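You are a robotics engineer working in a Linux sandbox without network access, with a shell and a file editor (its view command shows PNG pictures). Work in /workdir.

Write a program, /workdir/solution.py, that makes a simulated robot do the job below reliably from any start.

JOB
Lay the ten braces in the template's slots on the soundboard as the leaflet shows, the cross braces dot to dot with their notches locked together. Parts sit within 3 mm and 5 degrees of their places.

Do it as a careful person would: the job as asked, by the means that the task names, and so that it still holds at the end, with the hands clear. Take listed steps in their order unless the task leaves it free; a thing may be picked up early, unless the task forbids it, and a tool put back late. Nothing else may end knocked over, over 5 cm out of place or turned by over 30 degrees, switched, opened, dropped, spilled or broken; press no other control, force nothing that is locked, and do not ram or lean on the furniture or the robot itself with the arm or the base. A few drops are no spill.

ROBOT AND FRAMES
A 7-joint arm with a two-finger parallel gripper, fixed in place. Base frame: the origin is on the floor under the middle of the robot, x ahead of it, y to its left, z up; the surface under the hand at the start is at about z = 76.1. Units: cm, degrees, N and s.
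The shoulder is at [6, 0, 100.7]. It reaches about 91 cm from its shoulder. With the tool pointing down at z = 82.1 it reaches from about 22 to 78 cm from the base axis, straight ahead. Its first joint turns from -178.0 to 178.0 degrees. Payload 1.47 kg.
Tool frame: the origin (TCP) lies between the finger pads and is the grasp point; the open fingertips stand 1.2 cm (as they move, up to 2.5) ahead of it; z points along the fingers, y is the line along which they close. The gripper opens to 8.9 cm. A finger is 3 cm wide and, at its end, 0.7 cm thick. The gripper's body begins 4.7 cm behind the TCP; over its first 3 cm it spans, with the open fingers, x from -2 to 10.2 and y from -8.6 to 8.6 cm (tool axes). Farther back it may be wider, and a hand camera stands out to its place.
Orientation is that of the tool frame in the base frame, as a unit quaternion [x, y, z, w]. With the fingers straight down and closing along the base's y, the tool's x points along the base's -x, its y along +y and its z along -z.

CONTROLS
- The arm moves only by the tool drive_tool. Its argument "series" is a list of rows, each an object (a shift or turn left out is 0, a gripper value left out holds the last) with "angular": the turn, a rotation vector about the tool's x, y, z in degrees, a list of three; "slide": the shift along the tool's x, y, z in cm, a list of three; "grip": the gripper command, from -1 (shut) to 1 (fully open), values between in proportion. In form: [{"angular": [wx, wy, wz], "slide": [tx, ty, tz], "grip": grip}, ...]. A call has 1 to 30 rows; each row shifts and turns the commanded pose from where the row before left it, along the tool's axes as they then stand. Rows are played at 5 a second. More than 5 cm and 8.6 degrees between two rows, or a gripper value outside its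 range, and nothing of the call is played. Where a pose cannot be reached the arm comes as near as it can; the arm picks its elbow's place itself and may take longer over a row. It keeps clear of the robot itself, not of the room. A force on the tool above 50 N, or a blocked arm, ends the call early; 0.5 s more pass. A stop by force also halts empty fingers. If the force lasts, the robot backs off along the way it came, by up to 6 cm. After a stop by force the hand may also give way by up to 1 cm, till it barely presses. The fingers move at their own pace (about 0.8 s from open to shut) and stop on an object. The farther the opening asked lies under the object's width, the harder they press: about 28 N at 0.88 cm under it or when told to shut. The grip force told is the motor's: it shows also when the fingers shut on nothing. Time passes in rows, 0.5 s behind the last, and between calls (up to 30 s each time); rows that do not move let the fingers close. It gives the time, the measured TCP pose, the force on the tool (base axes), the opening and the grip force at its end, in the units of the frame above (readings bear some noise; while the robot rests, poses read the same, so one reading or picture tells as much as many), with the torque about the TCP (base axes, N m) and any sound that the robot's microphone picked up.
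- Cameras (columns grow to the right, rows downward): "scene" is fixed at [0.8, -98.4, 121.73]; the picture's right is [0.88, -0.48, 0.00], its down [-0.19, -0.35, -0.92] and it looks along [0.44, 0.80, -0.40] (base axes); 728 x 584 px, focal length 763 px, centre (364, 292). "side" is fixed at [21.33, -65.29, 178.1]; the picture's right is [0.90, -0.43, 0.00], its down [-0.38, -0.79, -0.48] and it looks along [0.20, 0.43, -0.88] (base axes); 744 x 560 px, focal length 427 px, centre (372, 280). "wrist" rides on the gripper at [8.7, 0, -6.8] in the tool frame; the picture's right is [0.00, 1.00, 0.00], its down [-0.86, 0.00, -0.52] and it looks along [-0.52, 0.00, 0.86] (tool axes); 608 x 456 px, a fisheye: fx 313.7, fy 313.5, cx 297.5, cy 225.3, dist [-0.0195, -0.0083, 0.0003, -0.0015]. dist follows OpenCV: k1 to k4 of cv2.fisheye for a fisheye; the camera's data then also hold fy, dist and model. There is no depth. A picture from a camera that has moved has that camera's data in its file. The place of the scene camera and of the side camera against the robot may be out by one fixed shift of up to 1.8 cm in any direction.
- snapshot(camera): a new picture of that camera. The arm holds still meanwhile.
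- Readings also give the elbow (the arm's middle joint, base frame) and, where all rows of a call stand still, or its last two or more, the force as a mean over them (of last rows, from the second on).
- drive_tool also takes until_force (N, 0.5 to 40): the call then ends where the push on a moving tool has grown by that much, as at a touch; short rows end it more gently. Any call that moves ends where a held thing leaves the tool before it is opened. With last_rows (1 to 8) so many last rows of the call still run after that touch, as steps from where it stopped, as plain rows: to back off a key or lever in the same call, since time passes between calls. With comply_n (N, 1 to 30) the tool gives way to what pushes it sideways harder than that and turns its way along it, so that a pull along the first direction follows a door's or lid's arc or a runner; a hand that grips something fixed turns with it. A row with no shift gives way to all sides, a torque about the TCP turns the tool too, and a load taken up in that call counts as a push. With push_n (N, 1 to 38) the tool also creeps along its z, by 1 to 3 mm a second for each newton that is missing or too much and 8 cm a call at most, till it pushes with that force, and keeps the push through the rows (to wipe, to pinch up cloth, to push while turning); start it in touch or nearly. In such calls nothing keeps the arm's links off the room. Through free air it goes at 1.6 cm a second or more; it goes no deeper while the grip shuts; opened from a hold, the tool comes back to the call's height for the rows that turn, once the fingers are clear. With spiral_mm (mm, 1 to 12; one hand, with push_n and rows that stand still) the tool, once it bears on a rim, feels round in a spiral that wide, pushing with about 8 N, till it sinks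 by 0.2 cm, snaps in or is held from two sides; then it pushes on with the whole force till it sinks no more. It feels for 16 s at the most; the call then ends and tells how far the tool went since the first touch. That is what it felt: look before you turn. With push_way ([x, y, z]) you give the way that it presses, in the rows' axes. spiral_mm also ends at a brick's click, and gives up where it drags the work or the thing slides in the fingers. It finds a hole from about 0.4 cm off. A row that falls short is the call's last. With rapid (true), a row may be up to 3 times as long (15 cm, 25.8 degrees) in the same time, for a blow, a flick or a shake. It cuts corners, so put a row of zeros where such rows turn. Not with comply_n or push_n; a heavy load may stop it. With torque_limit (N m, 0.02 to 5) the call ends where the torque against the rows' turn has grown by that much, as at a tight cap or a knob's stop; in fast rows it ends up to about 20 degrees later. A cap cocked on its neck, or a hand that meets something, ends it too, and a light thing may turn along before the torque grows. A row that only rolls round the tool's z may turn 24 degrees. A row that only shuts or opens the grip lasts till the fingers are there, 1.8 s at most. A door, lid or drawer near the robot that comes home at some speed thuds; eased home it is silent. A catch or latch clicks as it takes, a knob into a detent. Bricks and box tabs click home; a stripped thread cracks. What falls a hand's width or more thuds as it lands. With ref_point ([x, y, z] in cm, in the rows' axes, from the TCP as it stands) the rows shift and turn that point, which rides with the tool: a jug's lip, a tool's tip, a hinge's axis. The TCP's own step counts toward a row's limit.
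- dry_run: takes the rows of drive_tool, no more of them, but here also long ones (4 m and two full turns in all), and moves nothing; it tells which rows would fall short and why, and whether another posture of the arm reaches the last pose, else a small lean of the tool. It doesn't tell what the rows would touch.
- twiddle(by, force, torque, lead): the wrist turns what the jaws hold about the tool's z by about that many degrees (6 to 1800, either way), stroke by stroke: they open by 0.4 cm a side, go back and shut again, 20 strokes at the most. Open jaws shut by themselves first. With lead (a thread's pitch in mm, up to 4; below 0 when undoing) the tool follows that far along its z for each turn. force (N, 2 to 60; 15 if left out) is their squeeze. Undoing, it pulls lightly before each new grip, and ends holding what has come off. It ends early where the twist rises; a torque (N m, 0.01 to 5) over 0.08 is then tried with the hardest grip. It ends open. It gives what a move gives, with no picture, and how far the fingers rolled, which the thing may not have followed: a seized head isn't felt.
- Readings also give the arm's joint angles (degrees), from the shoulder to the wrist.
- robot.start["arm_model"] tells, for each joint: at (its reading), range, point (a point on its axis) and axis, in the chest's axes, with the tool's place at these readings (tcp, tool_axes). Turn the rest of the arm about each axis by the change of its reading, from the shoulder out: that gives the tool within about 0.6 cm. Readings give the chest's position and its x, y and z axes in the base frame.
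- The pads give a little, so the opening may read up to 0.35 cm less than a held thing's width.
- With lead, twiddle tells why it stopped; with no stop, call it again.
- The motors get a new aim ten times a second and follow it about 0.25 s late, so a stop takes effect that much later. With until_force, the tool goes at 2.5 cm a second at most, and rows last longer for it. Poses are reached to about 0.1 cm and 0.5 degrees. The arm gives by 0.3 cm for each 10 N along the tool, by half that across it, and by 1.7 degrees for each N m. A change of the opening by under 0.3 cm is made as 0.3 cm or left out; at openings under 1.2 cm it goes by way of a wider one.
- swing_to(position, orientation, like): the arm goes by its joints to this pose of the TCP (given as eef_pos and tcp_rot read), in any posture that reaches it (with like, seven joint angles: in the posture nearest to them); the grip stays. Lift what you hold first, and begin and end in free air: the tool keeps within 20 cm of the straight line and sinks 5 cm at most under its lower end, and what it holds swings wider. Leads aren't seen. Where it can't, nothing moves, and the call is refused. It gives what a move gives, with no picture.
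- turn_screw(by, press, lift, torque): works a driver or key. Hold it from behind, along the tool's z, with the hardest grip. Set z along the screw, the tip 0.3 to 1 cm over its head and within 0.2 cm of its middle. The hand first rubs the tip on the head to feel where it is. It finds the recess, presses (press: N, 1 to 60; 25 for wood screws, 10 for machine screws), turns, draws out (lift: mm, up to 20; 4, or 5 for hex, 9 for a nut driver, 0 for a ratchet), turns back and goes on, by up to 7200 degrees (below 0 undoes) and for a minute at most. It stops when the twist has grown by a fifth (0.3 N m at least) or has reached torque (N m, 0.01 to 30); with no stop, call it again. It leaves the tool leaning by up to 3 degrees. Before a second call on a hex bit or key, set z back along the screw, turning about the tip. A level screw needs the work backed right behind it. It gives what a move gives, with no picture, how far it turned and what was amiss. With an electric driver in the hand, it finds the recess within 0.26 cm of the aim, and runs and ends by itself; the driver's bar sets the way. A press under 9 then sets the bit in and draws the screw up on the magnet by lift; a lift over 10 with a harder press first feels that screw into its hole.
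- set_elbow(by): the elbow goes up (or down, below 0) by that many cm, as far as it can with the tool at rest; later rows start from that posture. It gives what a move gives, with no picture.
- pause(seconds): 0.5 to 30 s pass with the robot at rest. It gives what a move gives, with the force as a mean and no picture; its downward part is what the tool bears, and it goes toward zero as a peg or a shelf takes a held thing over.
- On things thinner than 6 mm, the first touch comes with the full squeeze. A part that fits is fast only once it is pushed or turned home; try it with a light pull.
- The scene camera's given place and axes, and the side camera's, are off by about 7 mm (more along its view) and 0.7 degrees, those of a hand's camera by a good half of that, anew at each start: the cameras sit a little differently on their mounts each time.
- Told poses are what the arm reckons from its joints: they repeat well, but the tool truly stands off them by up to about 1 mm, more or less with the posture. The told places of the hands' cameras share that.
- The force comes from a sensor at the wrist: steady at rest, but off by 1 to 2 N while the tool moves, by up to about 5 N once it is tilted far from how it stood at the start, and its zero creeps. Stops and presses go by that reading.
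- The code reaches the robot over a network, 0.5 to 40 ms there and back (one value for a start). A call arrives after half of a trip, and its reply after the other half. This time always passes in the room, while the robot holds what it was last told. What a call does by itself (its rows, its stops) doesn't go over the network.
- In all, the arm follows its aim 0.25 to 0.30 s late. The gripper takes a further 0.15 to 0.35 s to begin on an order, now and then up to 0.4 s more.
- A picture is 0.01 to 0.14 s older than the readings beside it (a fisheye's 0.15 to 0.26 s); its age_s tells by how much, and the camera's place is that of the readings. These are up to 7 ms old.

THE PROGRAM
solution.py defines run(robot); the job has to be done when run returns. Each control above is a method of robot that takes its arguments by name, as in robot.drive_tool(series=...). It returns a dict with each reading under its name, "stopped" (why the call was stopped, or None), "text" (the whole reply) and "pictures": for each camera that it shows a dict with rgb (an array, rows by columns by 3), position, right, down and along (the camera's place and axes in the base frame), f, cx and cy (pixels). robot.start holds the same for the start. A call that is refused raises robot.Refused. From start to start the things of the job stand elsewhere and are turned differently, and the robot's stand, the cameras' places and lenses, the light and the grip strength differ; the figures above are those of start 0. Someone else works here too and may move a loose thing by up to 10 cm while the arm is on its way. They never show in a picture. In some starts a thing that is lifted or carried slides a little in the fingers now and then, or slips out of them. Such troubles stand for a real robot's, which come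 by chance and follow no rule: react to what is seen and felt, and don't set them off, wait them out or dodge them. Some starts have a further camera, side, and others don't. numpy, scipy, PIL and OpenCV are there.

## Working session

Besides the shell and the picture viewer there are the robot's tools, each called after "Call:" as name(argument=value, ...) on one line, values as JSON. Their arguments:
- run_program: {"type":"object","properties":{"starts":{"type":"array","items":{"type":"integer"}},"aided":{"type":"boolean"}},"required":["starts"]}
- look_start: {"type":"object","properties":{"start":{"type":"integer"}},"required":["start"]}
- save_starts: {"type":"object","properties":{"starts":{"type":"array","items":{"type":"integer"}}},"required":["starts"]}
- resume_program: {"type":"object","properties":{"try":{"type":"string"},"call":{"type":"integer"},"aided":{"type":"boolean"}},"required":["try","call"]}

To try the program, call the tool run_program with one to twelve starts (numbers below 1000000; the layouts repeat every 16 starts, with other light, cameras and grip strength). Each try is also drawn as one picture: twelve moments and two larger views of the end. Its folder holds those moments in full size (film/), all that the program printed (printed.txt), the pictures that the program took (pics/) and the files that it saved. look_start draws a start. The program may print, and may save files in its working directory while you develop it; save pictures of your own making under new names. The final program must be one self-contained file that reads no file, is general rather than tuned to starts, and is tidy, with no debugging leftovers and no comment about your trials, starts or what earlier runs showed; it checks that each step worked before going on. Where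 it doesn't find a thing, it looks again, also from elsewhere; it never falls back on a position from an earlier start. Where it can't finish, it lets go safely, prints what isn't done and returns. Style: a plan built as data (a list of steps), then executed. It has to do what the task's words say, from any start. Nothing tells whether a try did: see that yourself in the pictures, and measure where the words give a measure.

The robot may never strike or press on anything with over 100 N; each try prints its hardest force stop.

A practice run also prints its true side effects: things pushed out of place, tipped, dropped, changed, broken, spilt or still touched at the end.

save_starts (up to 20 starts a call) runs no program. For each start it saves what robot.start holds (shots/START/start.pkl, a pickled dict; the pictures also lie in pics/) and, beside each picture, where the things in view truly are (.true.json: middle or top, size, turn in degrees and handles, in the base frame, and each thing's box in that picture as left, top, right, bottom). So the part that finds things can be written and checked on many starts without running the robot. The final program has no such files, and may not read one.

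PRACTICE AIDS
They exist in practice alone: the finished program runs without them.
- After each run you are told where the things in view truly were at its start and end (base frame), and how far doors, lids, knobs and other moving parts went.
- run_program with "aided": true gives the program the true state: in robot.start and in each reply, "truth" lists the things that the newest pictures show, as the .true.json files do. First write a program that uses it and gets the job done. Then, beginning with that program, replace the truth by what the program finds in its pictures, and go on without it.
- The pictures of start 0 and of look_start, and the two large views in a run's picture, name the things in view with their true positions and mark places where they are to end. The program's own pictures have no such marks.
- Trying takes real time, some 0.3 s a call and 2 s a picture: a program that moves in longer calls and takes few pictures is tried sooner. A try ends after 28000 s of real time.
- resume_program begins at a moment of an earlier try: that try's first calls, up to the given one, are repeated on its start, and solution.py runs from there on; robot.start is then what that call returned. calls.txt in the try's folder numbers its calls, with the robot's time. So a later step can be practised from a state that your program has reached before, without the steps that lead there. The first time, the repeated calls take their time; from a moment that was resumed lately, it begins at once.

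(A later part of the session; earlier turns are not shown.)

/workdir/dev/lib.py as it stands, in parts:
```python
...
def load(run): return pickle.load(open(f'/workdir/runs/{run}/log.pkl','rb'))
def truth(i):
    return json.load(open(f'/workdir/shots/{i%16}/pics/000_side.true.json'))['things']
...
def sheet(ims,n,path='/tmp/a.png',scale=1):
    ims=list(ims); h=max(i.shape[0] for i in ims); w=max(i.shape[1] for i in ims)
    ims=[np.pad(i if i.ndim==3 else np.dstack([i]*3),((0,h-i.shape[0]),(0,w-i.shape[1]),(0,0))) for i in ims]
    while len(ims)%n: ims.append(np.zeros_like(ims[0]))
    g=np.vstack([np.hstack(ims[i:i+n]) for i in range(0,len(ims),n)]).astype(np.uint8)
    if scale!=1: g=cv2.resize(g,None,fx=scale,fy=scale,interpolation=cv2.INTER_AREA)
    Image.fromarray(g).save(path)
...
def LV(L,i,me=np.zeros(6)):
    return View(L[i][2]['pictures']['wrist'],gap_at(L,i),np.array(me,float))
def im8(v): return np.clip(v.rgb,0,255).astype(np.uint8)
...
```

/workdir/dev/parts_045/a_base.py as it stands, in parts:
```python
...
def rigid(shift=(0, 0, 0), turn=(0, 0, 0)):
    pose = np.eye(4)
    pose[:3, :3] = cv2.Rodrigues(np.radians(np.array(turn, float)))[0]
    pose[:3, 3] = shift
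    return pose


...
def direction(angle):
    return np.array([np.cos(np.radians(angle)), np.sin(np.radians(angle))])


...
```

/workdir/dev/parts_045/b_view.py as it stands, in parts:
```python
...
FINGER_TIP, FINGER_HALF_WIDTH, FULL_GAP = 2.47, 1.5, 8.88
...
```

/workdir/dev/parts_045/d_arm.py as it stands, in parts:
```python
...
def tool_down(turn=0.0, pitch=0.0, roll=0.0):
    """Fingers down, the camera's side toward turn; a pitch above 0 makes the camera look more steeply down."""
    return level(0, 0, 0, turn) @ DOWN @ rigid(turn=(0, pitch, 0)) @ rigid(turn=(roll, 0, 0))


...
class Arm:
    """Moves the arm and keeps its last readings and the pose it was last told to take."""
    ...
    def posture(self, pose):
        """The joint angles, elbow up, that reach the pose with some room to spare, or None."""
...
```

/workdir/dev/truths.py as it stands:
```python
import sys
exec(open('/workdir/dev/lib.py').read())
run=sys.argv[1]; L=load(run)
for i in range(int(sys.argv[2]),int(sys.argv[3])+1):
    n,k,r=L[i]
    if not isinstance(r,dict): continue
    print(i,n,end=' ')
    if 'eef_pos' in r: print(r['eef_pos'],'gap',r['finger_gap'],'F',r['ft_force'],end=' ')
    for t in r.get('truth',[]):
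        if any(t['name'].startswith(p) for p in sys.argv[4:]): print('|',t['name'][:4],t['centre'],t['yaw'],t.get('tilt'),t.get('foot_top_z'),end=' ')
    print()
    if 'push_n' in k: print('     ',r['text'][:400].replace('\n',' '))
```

```bash
cd /workdir && cat dev/tr.sh dev/lib.py; wc -l runs/047_start67/trace.txt; tail -n 70 runs/047_start67/trace.txt | cut -c1-260
```

```text
#!/bin/bash
awk -F'[][|]' -v a=$2 -v b=$3 '$2>=a && $2<=b' /workdir/runs/$1/trace.txt | grep -v "${4:-push on}" | grep -v "STOPPED drive_tool the push" | sed 's/  */ /g' | cut -c1-${5:-170}
import glob,pickle,json,sys,time
from PIL import Image
for _f in sorted(glob.glob('/workdir/dev/parts/*.py')):
    exec(compile(open(_f).read(),_f,'exec'))
np.set_printoptions(suppress=True,linewidth=200,precision=3)
def load(run): return pickle.load(open(f'/workdir/runs/{run}/log.pkl','rb'))
def truth(i):
    return json.load(open(f'/workdir/shots/{i%16}/pics/000_side.true.json'))['things']
def draw(view,pts,ok=None,k=2,im=None):
    if im is None: im=cv2.resize(np.clip(view.rgb,0,255).astype(np.uint8),None,fx=k,fy=k,interpolation=cv2.INTER_CUBIC)
    for j,p in enumerate(view.pixels(pts)):
        cv2.circle(im,(int((p[0]+.5)*k),int((p[1]+.5)*k)),1,(0,255,0) if ok is None or ok[j] else (255,0,255),-1)
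    return im
def sheet(ims,n,path='/tmp/a.png',scale=1):
    ims=list(ims); h=max(i.shape[0] for i in ims); w=max(i.shape[1] for i in ims)
    ims=[np.pad(i if i.ndim==3 else np.dstack([i]*3),((0,h-i.shape[0]),(0,w-i.shape[1]),(0,0))) for i in ims]
    while len(ims)%n: ims.append(np.zeros_like(ims[0]))
    g=np.vstack([np.hstack(ims[i:i+n]) for i in range(0,len(ims),n)]).astype(np.uint8)
    if scale!=1: g=cv2.resize(g,None,fx=scale,fy=scale,interpolation=cv2.INTER_AREA)
    Image.fromarray(g).save(path)
def trace(*a): print(*a)

def gap_at(L,i):
    while not (isinstance(L[i][2],dict) and 'finger_gap' in L[i][2]): i-=1
    return L[i][2]['finger_gap']
def LV(L,i,me=np.zeros(6)):
    return View(L[i][2]['pictures']['wrist'],gap_at(L,i),np.array(me,float))
def im8(v): return np.clip(v.rgb,0,255).astype(np.uint8)
import re
def setup(run):
    l=[x for x in open(f'/workdir/runs/{run}/trace.txt') if '] board [' in x][-1]
    n=[float(x) for x in re.findall(r'-?\d+\.\d*(?:e-?\d+)?',l.split('board')[1])]
    return load(run),level(*n[:4]),np.array(n[4:10])
def room_of(run):
    L,B,me=setup(run)
    views=[View(L[0][2]['pictures']['wrist'],8.88,me)]+[LV(L,i,me) for i in range(1,22) if L[i][0]=='snapshot']
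    return L,B,me,map_room(views,B),views
def show_sight(v,B,room,seated=(),k=1):
    im=cv2.resize(im8(v),None,fx=k,fy=k).copy()
    S=sight_braces(v,B,room,list(seated))
    for s in S:
        p=(v.pixels(s.line(8))*k).astype(np.int32); cv2.polylines(im,[p],False,(255,0,255) if s.cut else (255,0,0),1)
        cv2.putText(im,f"{s.length:.0f}",tuple(int(x) for x in p[0]),0,0.4,(255,255,0),1)
    return im,S
326 runs/047_start67/trace.txt
[593|162] sightings 8 
[596|163] sightings 7 (30.4,-43.5,87 L4.7)
[599|164] sightings 8 
[602|165] sightings 8 
[605|166] sightings 8 
[608|167] sightings 8 
[611|168] sightings 8 
[614|169] sightings 8 
[617|170] sightings 8 
[620|171] sightings 8 
[623|172] sightings 8 
[626|173] sightings 8 
[629|174] sightings 8 
[635|176] fallen [73.889 42.95  74.521] [64.386 59.611 74.43 ]
[635|176] TROUBLE Trouble('the hand cannot get at it') 
[647|180] board seen [ 0.01  -0.019  0.021 -0.025  0.125  0.023] 733 0.88
[647|180] board seen [-0.028 -0.014 -0.028  0.005  0.08  -0.003] 828 0.9
[647|180] board seen [-0.063  0.03  -0.007  0.047  0.145 -0.015] 843 0.9
[647|180] board seen [-0.036 -0.009 -0.008 -0.108  0.087 -0.008] 802 0.89
[647|180] verify red-dotted cross brace [-0.016  0.014  0.085 -0.257  0.043 -0.107] 468 1.0
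[647|180] verify blue-dotted cross brace [-0.043 -0.005  0.086  0.138 -0.001  0.125] 496 1.0
[647|180] ===== long tone bar 1033.2
[650|181] sightings 8 
[653|182] sightings 8 
[654|182] REFUSED swing_to it found no way there; nothing moved
[657|183] sightings 8 
[660|184] sightings 8 
[663|185] sightings 8 
[666|186] sightings 8 
[669|187] sightings 8 
[672|188] sightings 8 
[676|189] sightings 8 
[680|190] sightings 8 
[683|191] sightings 7 (48.7,-40.0,173 L14.3)
[686|192] sightings 8 
[689|193] sightings 8 
[693|194] sightings 8 
[700|196] fallen [73.896 42.946 74.516] [64.377 59.632 74.427]
[700|196] TROUBLE Trouble('the hand cannot get at it') 
[712|200] board seen [-0.006 -0.021  0.004 -0.056  0.117  0.035] 732 0.87
[712|200] board seen [-0.037 -0.022 -0.018 -0.005  0.084 -0.009] 828 0.89
[712|200] board seen [-0.034  0.    -0.003  0.005  0.175  0.013] 845 0.92
[712|200] board seen [-0.039 -0.034 -0.051 -0.1    0.077  0.007] 801 0.89
[712|200] verify red-dotted cross brace [-0.012  0.015  0.072 -0.286  0.034 -0.12 ] 469 1.0
[712|200] verify blue-dotted cross brace [-0.046 -0.002  0.095  0.119 -0.002  0.111] 496 1.0
[712|200] ===== long tone bar 1136.1
[715|201] sightings 8 
[718|202] sightings 8 
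[719|202] REFUSED swing_to it found no way there; nothing moved
[722|203] sightings 7 (32.5,-21.4,107 L4.8)
[725|204] sightings 8 
[728|205] sightings 8 
[731|206] sightings 8 
[734|207] sightings 8 
[737|208] sightings 8 
[741|209] sightings 8 
[745|210] sightings 8 
[748|211] sightings 8 
[751|212] sightings 8 
[754|213] sightings 8 
[758|214] sightings 8 
[758|214] TROUBLE Trouble('it was not found, or could not be taken') 
[770|218] board seen [-0.002 -0.012  0.018 -0.074  0.105  0.034] 733 0.91
[770|218] board seen [-0.017  0.001 -0.027 -0.018  0.072 -0.007] 826 0.9
[770|218] board seen [-0.027 -0.004 -0.008 -0.002  0.178  0.002] 845 0.94
[770|218] board seen [-0.054 -0.006 -0.017 -0.114  0.043 -0.006] 801 0.89
[770|218] verify red-dotted cross brace [-0.016  0.015  0.083 -0.24   0.034 -0.109] 468 1.0
[770|218] verify blue-dotted cross brace [-0.043 -0.006  0.092  0.058 -0.009  0.107] 496 1.0
[770|218] TROUBLE Trouble('the long tone bar could not be laid') 
[770|218] END real 1498 cpu 234
```

View /workdir/runs/047_start67/film.png

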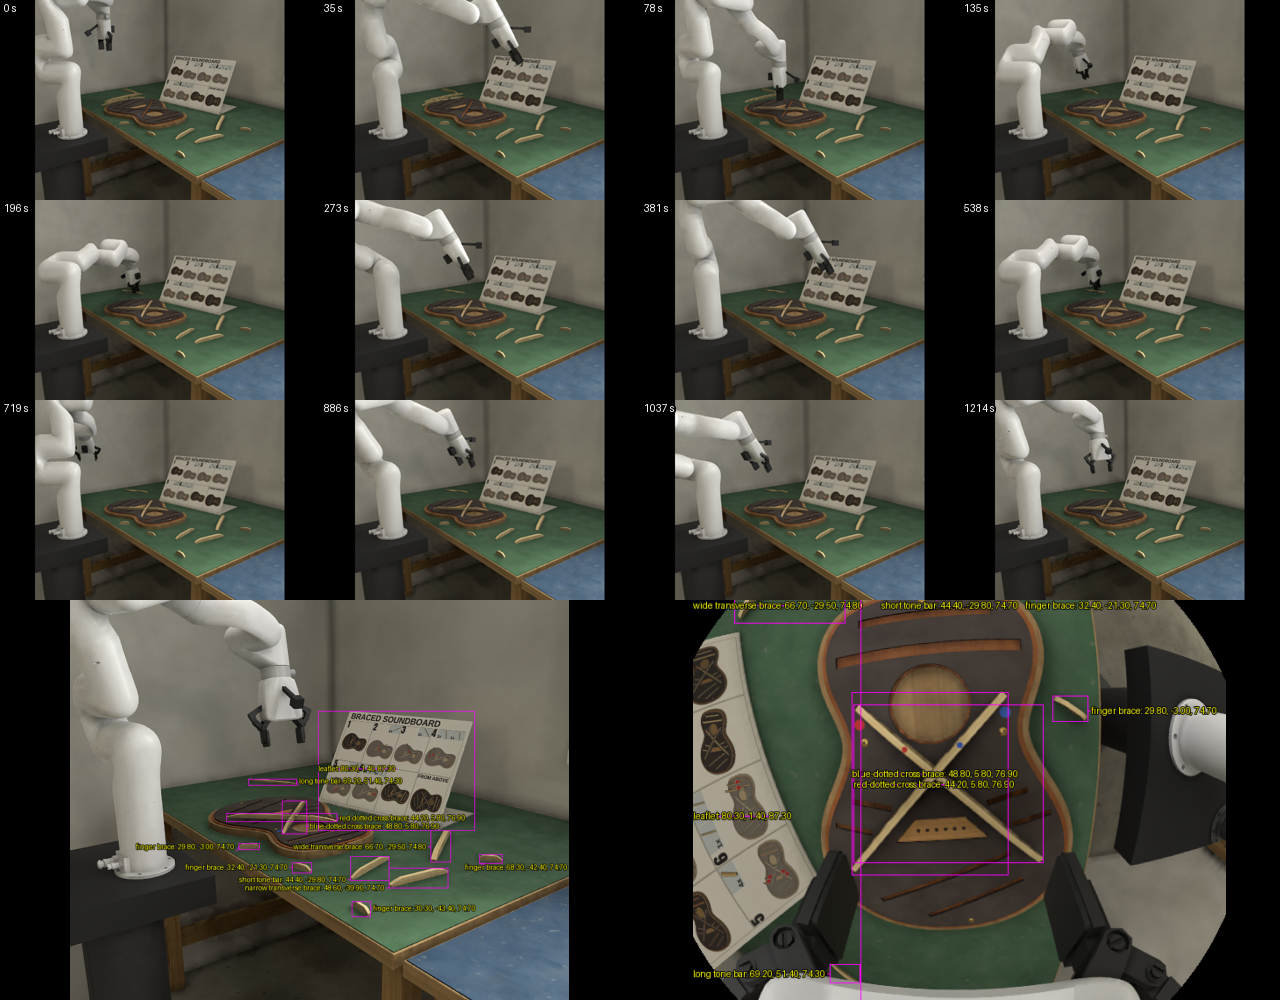

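```bash
cd /workdir && grep -n "=====\|room\|TROUBLE" runs/047_start67/trace.txt | head -20; awk -F'[][|]' '$2>=95 && $2<=190' runs/047_start67/trace.txt | sed 's/  */ /g' | cut -c1-230 | head -60
```

```text
5:[21|7] room [67.055  4.413 73.804] 89.63036346435547 [62.479 41.764] 1 (array([71.304, -0.6  , 73.804]), np.float64(-78.32865578415289))
14:[21|7] ===== red-dotted cross brace 35.1
29:[45|13] ===== blue-dotted cross brace 77.6
44:[72|19] ===== long tone bar 127.5
53:[85|22] TROUBLE Trouble('it slipped out of the fingers') 
60:[98|26] ===== long tone bar 164.2
134:[314|83] TROUBLE Trouble('it was not found, or could not be taken') 
141:[326|87] ===== long tone bar 510.9
194:[479|127] TROUBLE Trouble('the hand cannot get at it') 
201:[491|131] ===== long tone bar 795.9
217:[537|145] TROUBLE Trouble('it was not found, or could not be taken') 
224:[549|149] ===== long tone bar 874.8
225:[549|149] TROUBLE Trouble('the hand cannot get at it') 
232:[561|153] ===== long tone bar 898.6
233:[561|153] TROUBLE Trouble('the hand cannot get at it') 
240:[573|157] ===== long tone bar 923.2
271:[635|176] TROUBLE Trouble('the hand cannot get at it') 
278:[647|180] ===== long tone bar 1033.2
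295:[700|196] TROUBLE Trouble('the hand cannot get at it') 
302:[712|200] ===== long tone bar 1136.1
[98|26] board seen [ 0.032 -0.026 0.003 -0.043 0.181 0.032] 734 0.89
[98|26] board seen [-0.018 0.002 -0.007 -0.026 0.063 -0.02 ] 829 0.9
[98|26] board seen [-0.052 -0.003 -0.026 0.02 0.179 0.008] 844 0.93
[98|26] board seen [-0.049 -0.042 -0.006 -0.088 0.052 -0.001] 801 0.89
[98|26] verify red-dotted cross brace [-0.016 0.016 0.077 -0.084 0.01 -0.111] 467 1.0
[98|26] verify blue-dotted cross brace [-0.044 -0.006 0.09 0.056 0.003 0.113] 496 1.0
[98|26] ===== long tone bar 164.2
[101|27] sightings 6 (65.9,50.0,107 L19.0)
[101|27] grasp 1.49 True [-2.2 0. -3.22 0. 0. 0. ] [ -0. -18.815 -179.014] [ 39.642 73.935 0. 35.39 -5.221 59.655 114.4 ]
[105|28] identify long tone bar False [65.315 49.788 74.13 ] 107.37 {back:1.00 front:1.00 side:1.00 taper:1.00}
[105|28] grasp 10.23 False [ 2.2 0. -2.798 0. 0. 0. ] [12. 0. 0.] [ 39.631 75.292 0. 33.439 -5.208 60.254 -65.574]
[110|29] identify long tone bar False [65.421 49.632 74.131] 107.28 {back:1.00 side:0.85 taper:1.00}
[114|29] closed None 0.0 [-0.024 0.062 -0.284 -0.105 0.219 -0.039] [0.7, 0.2, 1.4]
[115|29] STOPPED drive_tool stopped in row 3: the held thing left the tool; the commanded pose is now the measured one
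[120|30] sightings 6 (66.6,50.2,107 L18.9)
[120|30] grasp 1.56 True [-1.2 0. -3.22 0. 0. 0. ] [18. -0. 0.] [ 42.435 73.048 0. 39.177 -9.556 51.762 -60.171]
[124|31] identify long tone bar False [66.045 49.969 74.13 ] 107.46 {back:1.00 front:1.00 side:1.00 taper:1.00}
[124|31] grasp 11.39 False [ 4.5 0. -2.798 0. 0. 0. ] [12. 0. -0.] [ 37.676 73.872 0. 36.103 -4.818 58.845 -67.682]
[129|32] identify long tone bar False [66.08 49.847 74.13 ] 107.45 {back:1.00 side:0.95 taper:1.00}
[133|32] closed None 0.0 [ 0.002 0.028 -0.261 -0.078 0.041 -0.052] [0.5, 0.0, 1.1]
[138|33] sightings 6 (67.1,50.3,110 L18.9)
[138|33] grasp 0.12 True [-1.2 0. -3.22 0. 0. 0. ] [ -0. -0. -180.] [-25.251 55.928 0. 65.179 -0. 58.903 -58.027]
[143|34] identify long tone bar False [ 66.484 -30.533 74.129] -147.33 {back:0.00 front:1.00 side:0.64 taper:0.35}
[143|34] identify long tone bar False [ 65.8 -29.442 74.129] -147.38 {back:0.00 front:1.00 side:0.64 taper:0.35}
[143|34] identify long tone bar True [ 67.411 -29.53 73.804] -147.3 {back:1.00 front:0.00 side:0.50}
[143|34] identify wide transverse brace True [ 66.682 -29.654 73.805] -147.32 {back:1.00 front:1.00 side:1.00}
[147|35] sightings 7 
[150|36] sightings 5 (66.8,-29.7,-147 L20.2) (30.5,-43.1,84 L4.7c) (32.5,-21.4,108 L4.8)
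[153|37] sightings 5 (48.4,-40.0,173 L14.3) (44.2,-30.1,-163 L14.3) (30.4,-43.5,87 L4.8)
[156|38] sightings 7 (68.4,-42.6,125 L4.9)
[159|39] sightings 7 (48.8,-40.0,173 L14.3)
[160|39] REFUSED swing_to it found no way there; nothing moved
[163|40] sightings 6 (44.4,-29.9,-164 L14.2) (32.5,-21.4,108 L4.8)
[166|41] sightings 8 
[169|42] sightings 8 
[172|43] sightings 8 
[175|44] sightings 8 
[178|45] sightings 8 
[181|46] sightings 8 
[184|47] sightings 8 
[187|48] sightings 8 
[190|49] sightings 8 
```

```bash
cd /workdir && cat dev/parts/c_room.py | sed -n 1,200p
```

```text
# ---------------------------------------------------------------- finding things

GREEN = 0.08
SIGHT_HEIGHT = 1.1


def ground_grid(middle, reach, cell, z):
    span = np.arange(-reach, reach + cell / 2, cell)
    x, y = np.meshgrid(middle[0] + span, middle[1] + span)
    return np.stack([x, y, np.full_like(x, z)], -1)


def best_place(grid, maps, pattern, reach, turns):
    """Where and how turned a pattern best matches maps of the grid; gives (score, pose)."""
    local = ground_grid((0, 0), reach, grid[0, 1, 0] - grid[0, 0, 0], 0)
    best = (-np.inf, None)
    for turn in turns:
        kernels = pattern(apply(level(0, 0, 0, -turn), local))
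        score = sum(cv2.filter2D(values.astype(np.float32), -1, kernel.astype(np.float32),
                                 borderType=cv2.BORDER_CONSTANT) for values, kernel in zip(maps, kernels))
        cell = np.unravel_index(np.argmax(score), score.shape)
        if score[cell] > best[0]:
            best = (score[cell], level(*grid[cell], turn))
    return best


def contrast(inside, outside):
    return inside / inside.sum() - outside / outside.sum()


def rough_board(views):
    """The board's pose to about a centimetre, or None."""
    grid = ground_grid((0, 0), 85, 0.5, USUAL_TOP - 0.3)
    solid, warm, count = np.zeros((3, *grid.shape[:2]))
    for view in views:
        seen = view.sees(grid)
        red, _, blue = np.moveaxis(view.sample(cv2.GaussianBlur(view.rgb, (0, 0), 1.0), grid), -1, 0)
        solid += seen * np.where(view.sample(view.greenness(), grid) > GREEN, -0.5, 0.5)
        warm += seen * np.clip(3 * (red - blue) / (red + blue + 10), 0, 1)
        count += seen

    def pattern(points):
        out = beyond_outline(points)
        hole = np.hypot(points[..., 0] - HOLE[0], points[..., 1]) < HOLE[2]
        dark = (out < -0.5) & ~hole
        return (contrast(out < SOUNDBOARD_RIM, (out > BASE_RIM) & (out < BASE_RIM + 2.5)),
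                contrast((out > 0) & (out < SOUNDBOARD_RIM), dark) + 0.5 * contrast(hole, dark))

    maps = [solid / np.maximum(count, 1), warm / np.maximum(count, 1)]
    _, pose = best_place(grid, maps, pattern, 28, range(0, 360, 6))
    score, pose = best_place(grid, maps, pattern, 28, heading(pose) + np.arange(-4, 5))
    return raised(pose, 0.3) if score > 0.7 else None


def fit_board(views, board, mount_error):
    """The board's pose and the wrist camera's mounting error that explain all views together.

    Also gives the share of the template's edges that were found in the worst view.
    """
    def track(index, view):
        def place(values):
            camera = nudged(nudged(view.told, mount_error + values[4:10]), values[10 + 6 * index:16 + 6 * index])
            return view.pose @ inverse(camera) @ board @ level(*values[:4])
        return view, visible_template(view, board), place

    tracks = [track(index, view) for index, view in enumerate(views)]
    slack = [0.03] * 3 + [0.06] * 3
    values, miss = fit_edges(tracks, [2, 2, 1, 4] + [0.5] * 6 + slack * len(views), (14, 9, 5, 3, 2, 1.5))
    shares = np.split(miss < 1, np.cumsum([len(edges.points) for _, edges, _ in tracks])[:-1])
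    return board @ level(*values[:4]), mount_error + values[4:10], min(share.mean() for share in shares)


@dataclass
class Room:
    """The table, the walls round it and the leaflet, whose frame has y pointing backward."""
    table: np.ndarray
    half_size: np.ndarray
    open_side: int
    leaflet: np.ndarray = None

    def edge_distances(self, points):
        local = apply(inverse(self.table), points)[..., :2]
        return np.concatenate([self.half_size - local, self.half_size + local], -1)

    def room_around(self, points):
        """How far points are from the walls and the leaflet."""
        room = np.delete(self.edge_distances(points), self.open_side, -1).min(-1)
        if self.leaflet is None:
            return room
        x, y, z = np.moveaxis(apply(inverse(self.leaflet), points), -1, 0)
        cos, sin = direction(LEAFLET_LEAN)
        beside = np.abs(x) - LEAFLET_WIDTH / 2
        before = np.maximum(z * sin - y * cos, z - LEAFLET_HEIGHT)
        outside = np.hypot(np.maximum(beside, 0), np.maximum(before, 0))
        return np.minimum(room, outside + np.minimum(np.maximum(beside, before), 0))

    def behind_leaflet(self, eye, points):
        if self.leaflet is None:
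            return np.zeros(points.shape[:-1], bool)
        eye, points = apply(inverse(self.leaflet), eye), apply(inverse(self.leaflet), points)
        hidden = np.zeros(points.shape[:-1], bool)
        for z in np.linspace(0, LEAFLET_HEIGHT, 14):
            at = ray_at(eye, points, z)
            front = z * np.tan(np.radians(LEAFLET_LEAN)) - 1
            hidden |= ((z < eye[2]) & (np.abs(at[..., 0]) < LEAFLET_WIDTH / 2 + 1 + 0.08 * z)
                       & (at[..., 1] > front) & (at[..., 1] < LEAFLET_DEPTH + 1))
        return hidden


def map_room(views, board):
    """Finds the table by its green, and the leaflet as the patch on it where no green is seen."""
    z = board[2, 3] - BOARD_HEIGHT
    grid = ground_grid(board[:2, 3], 90, 0.4, z)
    green, seen = np.zeros((2, *grid.shape[:2]), bool)
    for view in views:
        visible = view.sees(grid) & (unit(view.pose[:3, 3] - grid)[..., 2] > 0.35)
        green |= visible & (view.sample(view.greenness(), grid) > GREEN)
        seen |= visible
    green = cv2.morphologyEx(green.astype(np.uint8), cv2.MORPH_OPEN, np.ones((3, 3))) > 0
    on_board = beyond_outline(apply(inverse(board), grid)) < BASE_RIM + 0.5
    _, labels = cv2.connectedComponents((green | on_board).astype(np.uint8))
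    table_top = labels == labels[len(labels) // 2, len(labels) // 2]
    middle, size, turn = cv2.minAreaRect(grid[table_top & green][:, :2].astype(np.float32))
    room = Room(level(*middle, z, turn), np.array(size) / 2, 0)
    room.open_side = int(np.argmin(room.edge_distances(np.zeros(3))))

    def pattern(points):
        x, y = np.abs(points[..., 0]) - LEAFLET_WIDTH / 2, points[..., 1]
        inside = (x < 0) & (y > 0) & (y < 6)
        return [contrast(inside & (y < 2), (x < 0) & (y < 0) & (y > -2))
                + contrast(inside & (x > -2), (x > 0) & (x < 2) & (y > 0) & (y < 6)),
                inside / inside.sum()]

    known = seen & ~on_board & (room.edge_distances(grid).min(-1) > 1)
    covered = np.where(green, -0.5, 0.5) * known
    facing = np.degrees(np.arctan2(board[1, 3], board[0, 3])) - 90
    _, pose = best_place(grid, [covered, covered], pattern, 24, facing + np.arange(-75, 76, 5))
    score, pose = best_place(grid, [covered, covered], pattern, 24, heading(pose) + np.arange(-3, 4))
    room.leaflet = pose if score > 1.2 else None
    return room


@dataclass(eq=False)
class Sighting:
    """A loose brace as a picture from eye showed it.

    cut tells that part of it may have been hidden, placed that the robot itself put it there.
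    """
    pose: np.ndarray
    length: float
    dot: str = ""
    cut: bool = False
    on_board: bool = False
    eye: np.ndarray = None
    quality: float = 1.0
    looked_at: bool = False
    placed: bool = False
    kind: Kind = None
    tries: int = 0

    def line(self, count=2, share=1.0):
        """Points along the brace, at the height at which it was sighted."""
        return apply(raised(self.pose, SIGHT_HEIGHT), spine(share * self.length, count))

    def distance(self, points):
        local = apply(inverse(self.pose), points)
        return np.hypot(np.maximum(np.abs(local[..., 0]) - self.length / 2, 0), local[..., 1])

    def overlaps(self, other, within):
        return min(self.distance(other.line(3, 0.6)).max(), other.distance(self.line(3, 0.6)).max()) < within

    def misfit(self, kind):
        """How badly this fits the kind of brace; under 1 it is worth a try."""
        if self.kind not in (None, kind) or self.dot not in ("", kind.dot) or self.cut and not self.looked_at:
            return np.inf
        missing = kind.length - self.length
        if self.cut:
            return 0.7 + max(0.5 * missing / kind.length, -0.2 * missing)
        return abs(missing) / (1.2 + 0.04 * kind.length) + 0.3 * (self.dot != kind.dot)


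def ray_at(eye, points, z):
    """Where the lines of sight to the points pass the height z."""
    return points + (eye - points) * ((z - points[..., 2]) / (eye[2] - points[..., 2]))[..., None]


def backdrops(view, points, board, room, seated):
    """Which points the view shows against the bare table, against the bare board, and against its dark template."""
    eye, to_board = view.pose[:3, 3], inverse(board)
    visible = view.sees(points) & (unit(eye - points)[..., 2] > 0.6) & ~room.behind_leaflet(eye, points)
    table = visible.copy()
    for height in (0, 1, 2):
        at = ray_at(eye, points, room.table[2, 3] + height)
        table &= (beyond_outline(apply(to_board, at)) > BASE_RIM + 0.4) & (room.edge_distances(at).min(-1) > 1.2)
    on_board = visible & (beyond_outline(apply(to_board, ray_at(eye, points, board[2, 3] - 0.8))) < BASE_RIM - 0.4)
    at = ray_at(eye, points, board[2, 3])
    for kind, pose in seated:
        on_board[on_board] = ~hidden_by(view, at[on_board], kind, pose, 0.3)
    local = apply(to_board, at)
    x, y = local[..., 0], np.abs(local[..., 1])
```

```bash
cd /workdir && sed -n 44,53p runs/047_start67/trace.txt | sed 's/  */ /g' | cut -c1-230; sed -n 95,225p runs/047_start67/trace.txt | grep -v "sightings [0-9] $\|board seen\|verify" | sed 's/  */ /g' | cut -c1-230; python3 dev/truths.py 047_start67 76 140 long | grep -i "long" | head -30
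```

```text
[72|19] ===== long tone bar 127.5
[72|19] grasp 1.71 True [-1.2 0. -3.22 0. 0. 0. ] [ -0. -28.158 -177.784] [ 44.148 70.459 0. 43.343 -13.83 52.653 135.064]
[76|20] identify long tone bar False [64.076 52.527 74.129] 96.2 {back:1.00 front:1.00 side:0.64 taper:0.32}
[76|20] identify long tone bar True [64.486 52.602 73.805] 96.14 {back:1.00 front:1.00 side:1.00}
[76|20] grasp 1.72 True [-1.2 0. -3.22 0. 0. 0. ] [ -0. -28.158 -177.784] [ 44.263 70.986 0. 42.364 -13.797 53.131 135.127]
[79|21] identify long tone bar True [64.513 52.6 73.805] 96.13 {back:1.00 front:0.00 side:1.00}
[81|21] closed None 0.64 [-0.027 0.017 -0.011 -0.075 -0.021 -0.02 ] [0.3, 0.3, 0.2]
[82|22] held [-0.015 -0.031 0. 0. -0. -0.254] {front:1.00 side:1.00}
[85|22] STOPPED drive_tool stopped in row 6: the held thing left the tool; the commanded pose is now the measured one
[85|22] TROUBLE Trouble('it slipped out of the fingers') 
[196|51] fallen [70.363 41.312 74.469] [63.756 59.456 74.438]
[196|51] grasp 11.85 False [ 2.933 0. -3.266 0. 6. 0. ] [12. 0. -0.] [ 36.82 75.935 0. 32.686 2.611 58.243 -74.938]
[204|51] closed None 0.0 [-0.01 0.077 -0.173 0.197 0.103 0.164] [0.2, -0.2, -0.1]
[209|52] sightings 7 (67.9,50.7,114 L19.0)
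[240|62] REFUSED swing_to it found no way there; nothing moved
[243|63] sightings 7 (32.5,-21.4,107 L4.8)
[246|64] sightings 7 (48.8,-40.0,172 L14.3)
[258|68] fallen [71.727 41.914 74.536] [64.043 59.509 74.42 ]
[258|68] grasp 12.44 False [ 0.6 0. -2.899 0. 0. 0. ] [18. 0. 0.] [ 40.383 76.687 0. 32.969 -6.785 53.359 -70.012]
[266|68] closed None 0.0 [ 0.009 -0.013 -0.222 -0.265 0.185 0.026] [0.5, -0.2, 0.1]
[271|69] sightings 7 (68.2,50.8,113 L19.0)
[302|79] REFUSED swing_to it found no way there; nothing moved
[305|80] sightings 7 (44.4,-29.9,-164 L14.2)
[308|81] sightings 7 (30.9,-41.6,156 L1.5)
[311|82] sightings 7 (68.4,-42.6,125 L4.9)
[314|83] sightings 7 (30.4,-43.6,87 L4.7)
[314|83] TROUBLE Trouble('it was not found, or could not be taken') 
[326|87] ===== long tone bar 510.9
[326|87] grasp 1.96 True [-2.2 0. -3.22 0. 0. 0. ] [ -0. -28.158 -177.784] [ 39.01 74.573 0. 36.657 -6.109 51.566 108.732]
[330|88] identify long tone bar False [67.605 50.606 74.13 ] 113.33 {back:1.00 front:1.00 side:1.00 taper:1.00}
[330|88] grasp 13.24 False [ 2.2 0. -2.899 0. 0. 0. ] [18. 0. 0.] [ 39.019 75.91 0. 34.508 -6.059 52.377 -71.322]
[335|89] identify long tone bar False [67.755 50.401 74.13 ] 113.09 {back:1.00 side:1.00 taper:1.00}
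[339|89] closed None 0.0 [-0.005 0.011 -0.243 -0.031 0.086 -0.196] [0.6, -0.4, 0.0]
[344|90] sightings 7 (68.6,51.0,116 L18.9)
[344|90] grasp 2.24 True [-1.099 0. -3.497 0. -6. 0. ] [ 0. -28.158 -177.784] [37.781 76.461 0. 33.495 2.708 51.257 99.977]
[348|91] identify long tone bar False [68.031 50.773 74.13 ] 115.61 {back:1.00 front:1.00 side:0.97 taper:1.00}
[348|91] grasp 14.4 False [ 4.5 0. -2.899 0. 0. 0. ] [18. 0. 0.] [ 36.964 75.558 0. 35.256 -4.454 51.611 -76.407]
[353|92] identify long tone bar False [68.207 50.583 74.13 ] 115.5 {back:1.00 side:1.00 taper:1.00}
[357|92] closed None 0.0 [-0.019 0.034 -0.225 0.113 0.121 0.033] [0.7, -0.5, 0.1]
[362|93] sightings 7 (68.9,51.2,118 L18.9)
[362|93] grasp 0.12 True [-1.2 0. -3.22 0. 0. 0. ] [ -0. -0. -180.] [-25.211 56.257 0. 64.581 -0. 59.172 -57.994]
[367|94] identify long tone bar False [ 66.519 -30.494 74.129] -147.26 {back:0.00 front:1.00 side:0.64 taper:0.35}
[367|94] identify long tone bar False [ 66.913 -28.717 74.129] -147.29 {back:1.00 front:0.00 side:0.64 taper:0.35}
[367|94] identify long tone bar True [ 67.413 -29.519 73.804] -147.25 {back:1.00 front:0.00 side:0.50}
[367|94] identify wide transverse brace True [ 66.683 -29.648 73.805] -147.28 {back:1.00 front:1.00 side:1.00}
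[381|98] REFUSED swing_to it found no way there; nothing moved
[384|99] sightings 6 (44.4,-30.0,-164 L14.2) (32.5,-21.4,107 L4.8)
[417|110] fallen [73.453 42.675 74.466] [64.425 59.654 74.343]
[417|110] grasp 15.66 False [ 7. 0. -2.899 0. 0. 0. ] [18. 0. -0.] [ 34.84 76.111 0. 34.215 -3.125 51.885 -81.66 ]
[425|110] closed None 0.0 [ 0.019 0.093 -0.149 0.119 0.103 -0.02 ] [0.5, -0.2, -0.1]
[430|111] sightings 7 (69.2,51.3,120 L18.9)
[461|121] REFUSED swing_to it found no way there; nothing moved
[467|123] sightings 7 (48.8,-40.0,172 L14.3)
[470|124] sightings 7 (68.4,-42.6,125 L4.8)
[479|127] fallen [73.851 42.991 74.603] [64.376 59.644 74.421]
[479|127] TROUBLE Trouble('the hand cannot get at it') 
[491|131] ===== long tone bar 795.9
[498|133] REFUSED swing_to it found no way there; nothing moved
[501|134] sightings 7 (44.4,-30.0,-164 L14.2)
[527|142] sightings 7 (48.8,-40.0,173 L14.4)
[537|145] sightings 7 (68.4,-42.6,125 L4.8)
[537|145] TROUBLE Trouble('it was not found, or could not be taken') 
[549|149] ===== long tone bar 874.8
[549|149] TROUBLE Trouble('the hand cannot get at it') 
76 snapshot | long [64.5, 52.6, 74.7] 96.0 0 [74.0, 75.4] 
77 drive_tool [60.79, 50.84, 86.52] gap 1.71 F [0.3, -0.3, 0.1] | long [64.5, 52.6, 74.7] 96.0 0 [74.0, 75.4] 
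78 drive_tool [63.11, 51.25, 79.35] gap 1.71 F [0.4, 0.0, 0.3] | long [64.5, 52.6, 74.7] 96.0 0 [74.0, 75.4] 
79 snapshot | long [64.5, 52.6, 74.7] 96.0 0 [74.0, 75.4] 
80 drive_tool [63.86, 51.35, 77.01] gap 1.71 F [0.5, 0.0, 0.2] | long [64.5, 52.6, 74.7] 96.0 0 [74.0, 75.4] 
81 drive_tool [63.86, 51.35, 77.01] gap 0.64 F [0.3, 0.3, 0.2] | long [64.4, 52.6, 74.8] 96.0 18 [74.0, 75.7] 
82 snapshot | long [64.4, 52.6, 74.8] 96.0 18 [74.0, 75.7] 
83 drive_tool [63.57, 51.33, 77.97] gap 0.64 F [0.6, -0.3, 0.0] | long [64.2, 52.6, 75.8] 96.0 18 [74.9, 76.6] 
84 drive_tool [63.6, 51.3, 81.92] gap 0.64 F [0.4, -0.2, -0.3] | long [64.2, 52.6, 79.7] 96.0 18 [78.9, 80.6] 
85 drive_tool [63.22, 44.71, 82.83] gap 0.0 F [0.3, -0.3, 0.1] | long [66.0, 50.0, 74.3] 108.0 90 [74.0, 74.6] 
86 drive_tool [63.2, 44.7, 82.81] gap 8.88 F [0.4, 0.2, -0.3] | long [66.0, 50.0, 74.3] 108.0 90 [74.0, 74.6] 
87 swing_to [47.47, 3.82, 100.55] gap 8.88 F [0.1, 0.1, -0.1] | long [66.0, 50.0, 74.3] 108.0 90 [74.0, 74.6] 
88 pause [47.51, 3.84, 100.56] gap 8.88 F [0.2, 0.0, 0.2] | long [66.0, 50.0, 74.3] 108.0 90 [74.0, 74.6] 
89 snapshot | long [66.0, 50.0, 74.3] 108.0 90 [74.0, 74.6] 
90 swing_to [50.5, 4.2, 96.62] gap 8.88 F [0.2, -0.1, -0.1] | long [66.0, 50.0, 74.3] 108.0 90 [74.0, 74.6] 
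91 pause [50.49, 4.22, 96.63] gap 8.88 F [0.5, -0.3, 0.2] | long [66.0, 50.0, 74.3] 108.0 90 [74.0, 74.6] 
92 snapshot | long [66.0, 50.0, 74.3] 108.0 90 [74.0, 74.6] 
93 swing_to [44.53, 3.61, 97.61] gap 8.88 F [0.3, 0.1, -0.3] | long [66.0, 50.0, 74.3] 108.0 90 [74.0, 74.6] 
94 pause [44.53, 3.61, 97.59] gap 8.88 F [0.2, -0.1, 0.1] | long [66.0, 50.0, 74.3] 108.0 90 [74.0, 74.6] 
95 snapshot | long [66.0, 50.0, 74.3] 108.0 90 [74.0, 74.6] 
96 swing_to [44.52, 3.58, 97.56] gap 8.88 F [0.4, 0.2, 0.2] | long [66.0, 50.0, 74.3] 108.0 90 [74.0, 74.6] 
97 pause [44.52, 3.59, 97.56] gap 8.88 F [0.3, -0.1, 0.1] | long [66.0, 50.0, 74.3] 108.0 90 [74.0, 74.6] 
98 snapshot | long [66.0, 50.0, 74.3] 108.0 90 [74.0, 74.6] 
99 swing_to [61.08, 49.04, 99.61] gap 8.88 F [0.8, -0.3, 0.2] | long [66.0, 50.0, 74.3] 108.0 90 [74.0, 74.6] 
100 pause [61.07, 49.03, 99.6] gap 8.88 F [0.5, -0.2, 0.1] | long [66.0, 50.0, 74.3] 108.0 90 [74.0, 74.6] 
101 snapshot | long [66.0, 50.0, 74.3] 108.0 90 [74.0, 74.6] 
102 swing_to [64.15, 47.05, 86.88] gap 8.88 F [0.5, -0.4, 0.2] | long [66.0, 50.0, 74.3] 108.0 90 [74.0, 74.6] 
103 pause [64.1, 47.1, 86.86] gap 8.88 F [0.6, -0.1, 0.2] | long [66.0, 50.0, 74.3] 108.0 90 [74.0, 74.6] 
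104 drive_tool [64.1, 47.1, 86.86] gap 3.28 F [0.5, -0.1, 0.1] | long [66.0, 50.0, 74.3] 108.0 90 [74.0, 74.6] 
105 snapshot | long [66.0, 50.0, 74.3] 108.0 90 [74.0, 74.6] 
```

```bash
cd /workdir && cat > /tmp/s.py <<'E'
exec(open('/workdir/dev/lib.py').read())
import glob
fs=sorted(glob.glob('/workdir/runs/047_start67/pics/*wrist.png'))
print(len(fs))
L=load('047_start67')
snaps=[i for i,l in enumerate(L) if l[0]=='snapshot']
ims=[im8(LV(L,snaps[k-1])) for k in (20,21,22,27,28,29,30,31,32)]
sheet(ims,3,scale=0.8)
for i in range(76,135):
    l=L[i]
    if isinstance(l[2],dict) and 'eef_pos' in l[2]:
        print(i,l[0],l[2]['eef_pos'],l[2]['finger_gap'],l[2]['ft_force'],l[2]['stopped'])
E
python3 /tmp/s.py; cat dev/truths.py
```

```text
219
77 drive_tool [60.79, 50.84, 86.52] 1.71 [0.3, -0.3, 0.1] None
78 drive_tool [63.11, 51.25, 79.35] 1.71 [0.4, 0.0, 0.3] None
80 drive_tool [63.86, 51.35, 77.01] 1.71 [0.5, 0.0, 0.2] None
81 drive_tool [63.86, 51.35, 77.01] 0.64 [0.3, 0.3, 0.2] None
83 drive_tool [63.57, 51.33, 77.97] 0.64 [0.6, -0.3, 0.0] None
84 drive_tool [63.6, 51.3, 81.92] 0.64 [0.4, -0.2, -0.3] None
85 drive_tool [63.22, 44.71, 82.83] 0.0 [0.3, -0.3, 0.1] stopped in row 6: the held thing left the tool; the commanded pose is now the measured one
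86 drive_tool [63.2, 44.7, 82.81] 8.88 [0.4, 0.2, -0.3] None
87 swing_to [47.47, 3.82, 100.55] 8.88 [0.1, 0.1, -0.1] None
88 pause [47.51, 3.84, 100.56] 8.88 [0.2, 0.0, 0.2] None
90 swing_to [50.5, 4.2, 96.62] 8.88 [0.2, -0.1, -0.1] None
91 pause [50.49, 4.22, 96.63] 8.88 [0.5, -0.3, 0.2] None
93 swing_to [44.53, 3.61, 97.61] 8.88 [0.3, 0.1, -0.3] None
94 pause [44.53, 3.61, 97.59] 8.88 [0.2, -0.1, 0.1] None
96 swing_to [44.52, 3.58, 97.56] 8.88 [0.4, 0.2, 0.2] None
97 pause [44.52, 3.59, 97.56] 8.88 [0.3, -0.1, 0.1] None
99 swing_to [61.08, 49.04, 99.61] 8.88 [0.8, -0.3, 0.2] None
100 pause [61.07, 49.03, 99.6] 8.88 [0.5, -0.2, 0.1] None
102 swing_to [64.15, 47.05, 86.88] 8.88 [0.5, -0.4, 0.2] None
103 pause [64.1, 47.1, 86.86] 8.88 [0.6, -0.1, 0.2] None
104 drive_tool [64.1, 47.1, 86.86] 3.28 [0.5, -0.1, 0.1] None
106 swing_to [64.2, 47.12, 86.56] 3.28 [0.5, 0.0, 0.0] None
107 pause [64.2, 47.11, 86.51] 3.28 [0.7, 0.1, 0.1] None
108 drive_tool [64.2, 47.11, 86.51] 2.49 [0.3, -0.1, -0.1] None
109 drive_tool [65.65, 47.62, 79.15] 2.49 [0.5, 0.1, -0.1] None
111 drive_tool [65.84, 47.41, 78.9] 2.49 [0.4, -0.2, -0.1] None
112 drive_tool [66.28, 47.55, 76.81] 2.49 [0.7, -0.1, -0.1] stopped in row 24: the force on the tool changed by as much as was asked; the commanded pose now lies on the row's line, as far along as the tool got
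113 drive_tool [66.27, 47.54, 76.89] 2.49 [0.2, 0.3, 0.1] None
114 drive_tool [66.28, 47.57, 76.99] 0.0 [0.7, 0.2, 1.4] None
115 drive_tool [65.46, 47.35, 80.84] 0.0 [0.8, 0.3, -0.1] stopped in row 3: the held thing left the tool; the commanded pose is now the measured one
116 drive_tool [65.46, 47.36, 81.25] 0.0 [0.3, 0.1, 0.2] None
117 swing_to [63.36, 47.77, 95.58] 0.0 [0.8, -0.2, 0.3] None
118 pause [63.35, 47.81, 95.58] 0.0 [0.6, -0.2, -0.1] None
119 drive_tool [63.35, 47.79, 95.62] 8.88 [0.7, 0.1, -0.1] None
121 swing_to [62.57, 50.22, 86.53] 8.88 [0.3, -0.1, 0.0] None
122 pause [62.57, 50.2, 86.52] 8.88 [0.4, 0.1, 0.0] None
123 drive_tool [62.57, 50.2, 86.52] 3.25 [0.3, 0.1, 0.1] None
125 swing_to [65.62, 45.08, 86.54] 3.25 [0.7, -0.1, 0.2] None
126 pause [65.61, 45.07, 86.49] 3.25 [0.5, 0.3, -0.3] None
127 drive_tool [65.61, 45.07, 86.49] 2.52 [0.5, 0.1, -0.1] None
128 drive_tool [67.11, 45.58, 79.16] 2.52 [0.4, 0.0, -0.1] None
130 drive_tool [67.14, 45.46, 78.85] 2.52 [0.5, 0.0, 0.0] None
131 drive_tool [67.58, 45.6, 76.81] 2.55 [0.2, 0.2, 0.8] stopped in row 25: the force on the tool changed by as much as was asked; the commanded pose now lies on the row's line, as far along as the tool got
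132 drive_tool [67.59, 45.58, 76.92] 2.52 [0.2, 0.0, 0.2] None
133 drive_tool [67.6, 45.61, 76.96] 0.0 [0.5, 0.0, 1.1] None
134 drive_tool [65.63, 45.0, 86.5] 0.0 [0.3, 0.2, -0.1] None
import sys
exec(open('/workdir/dev/lib.py').read())
run=sys.argv[1]; L=load(run)
for i in range(int(sys.argv[2]),int(sys.argv[3])+1):
    n,k,r=L[i]
    if not isinstance(r,dict): continue
    print(i,n,end=' ')
    if 'eef_pos' in r: print(r['eef_pos'],'gap',r['finger_gap'],'F',r['ft_force'],end=' ')
    for t in r.get('truth',[]):
        if any(t['name'].startswith(p) for p in sys.argv[4:]): print('|',t['name'][:4],t['centre'],t['yaw'],t.get('tilt'),t.get('foot_top_z'),end=' ')
    print()
    if 'push_n' in k: print('     ',r['text'][:400].replace('\n',' '))
```

```bash
cd /workdir && grep -n "FINGER_TIP\|FULL_GAP *[=,]" dev/parts/b_view.py | head -5; cat dev/x_drop.py; cat dev/build.sh; cat > /tmp/r.py <<'E'
exec(open('/workdir/dev/lib.py').read())
L=load('047_start67')
class R: start=L[0][2]
a=Arm(R)
for pitch in (0,10,15,25,35,40,45):
    ok=[r for r in np.arange(20,100,0.5) if a.posture(rigid((*(a.base+r*direction(40)),74))@tool_down(40,pitch)@rigid((FINGER_HALF_WIDTH,0,-FINGER_TIP))) is not None]
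    print(pitch,min(ok),max(ok))
import json
for i in range(16):
    T=truth(i)
    print(i,sorted([(round(float(np.hypot(t['centre'][0]-6,t['centre'][1]))),t['name'][:6]) for t in T if 'centre' in t and ('brace' in t['name'] or 'bar' in t['name'])])[::-1][:3])
E
python3 /tmp/r.py
```

```text
5:FINGER_TIP, FINGER_HALF_WIDTH, FULL_GAP = 2.47, 1.5, 8.88
47:        tip = np.interp(self.gap, [2.6, 4.4, FULL_GAP], [FINGER_TIP, 2.32, 1.17])

_lay = Job.lay
_dropped = set()
def _drop_lay(self, step):
    index = PLAN.index(step)
    rng = np.random.default_rng(int(abs(self.robot.start["eef_pos"][0] * 100 + self.robot.start["eef_pos"][1] * 1e4)) + index + SEED)
    if step in _dropped or rng.random() > (0.3 if step.kind is FINGER else 0.65):
        return _lay(self, step)
    _dropped.add(step)
    seat, beside = self.choose_seat(step)
    goal = self.arm.posture(self.board @ seat @ beside @ inverse(self.in_hand))
    self.rise()
    route = self.route(goal)
    for joints in route[:-1]: self.carry(joints)
    start, share = self.arm.joints, rng.uniform(0.3, 1.0)
    self.carry(start + share * (goal - start))
    since = self.arm.pose
    ahead = self.arm.forward(start + (share + 0.05) * (goal - start))[0]
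    way = unit(offset(since, ahead)[:3] * (1, 1, 0))
    self.arm.note(self.robot.drive_tool(series=[{"slide": (way * 0.5).tolist(), "grip": -0.5}] + [{"slide": (way * 1.8).tolist()}] * 4 + [{"grip": -1}] + [{}] * 4))
    self.arm.aim = self.arm.pose
    trace("DROPPED", step.kind.name, apply(inverse(self.board), since[:3, 3]), self.arm.gap)
    self.check(None, since)
    raise Trouble("experiment: still held")
Job.lay = _drop_lay
SEED = 0
#!/bin/bash
cd /workdir
if [ "$1" = final ]; then cat dev/parts/*.py | grep -v '# DEV$' > solution.py; else cat dev/parts/*.py $1 dev/harness.py > solution.py; fi
python3 -m py_compile solution.py && wc -l solution.py
0 21.5 70.5
10 41.5 75.0
15 52.0 77.5
25 67.5 81.5
35 79.5 84.5
40 83.5 86.0
45 86.5 87.0
0 [(73, 'narrow'), (69, 'short '), (66, 'finger')]
1 [(76, 'finger'), (72, 'long t'), (69, 'short ')]
2 [(75, 'finger'), (72, 'finger'), (68, 'wide t')]
3 [(79, 'long t'), (75, 'finger'), (67, 'wide t')]
4 [(78, 'short '), (77, 'finger'), (72, 'long t')]
5 [(79, 'narrow'), (76, 'short '), (60, 'long t')]
6 [(79, 'wide t'), (73, 'long t'), (70, 'short ')]
7 [(69, 'short '), (56, 'wide t'), (56, 'long t')]
8 [(70, 'wide t'), (67, 'short '), (60, 'narrow')]
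9 [(75, 'narrow'), (71, 'long t'), (69, 'blue-d')]
10 [(77, 'finger'), (76, 'finger'), (71, 'long t')]
11 [(74, 'wide t'), (74, 'narrow'), (72, 'blue-d')]
12 [(77, 'narrow'), (72, 'short '), (64, 'finger')]
13 [(73, 'narrow'), (69, 'short '), (66, 'long t')]
14 [(68, 'blue-d'), (63, 'wide t'), (59, 'short ')]
15 [(75, 'narrow'), (75, 'finger'), (66, 'long t')]
```

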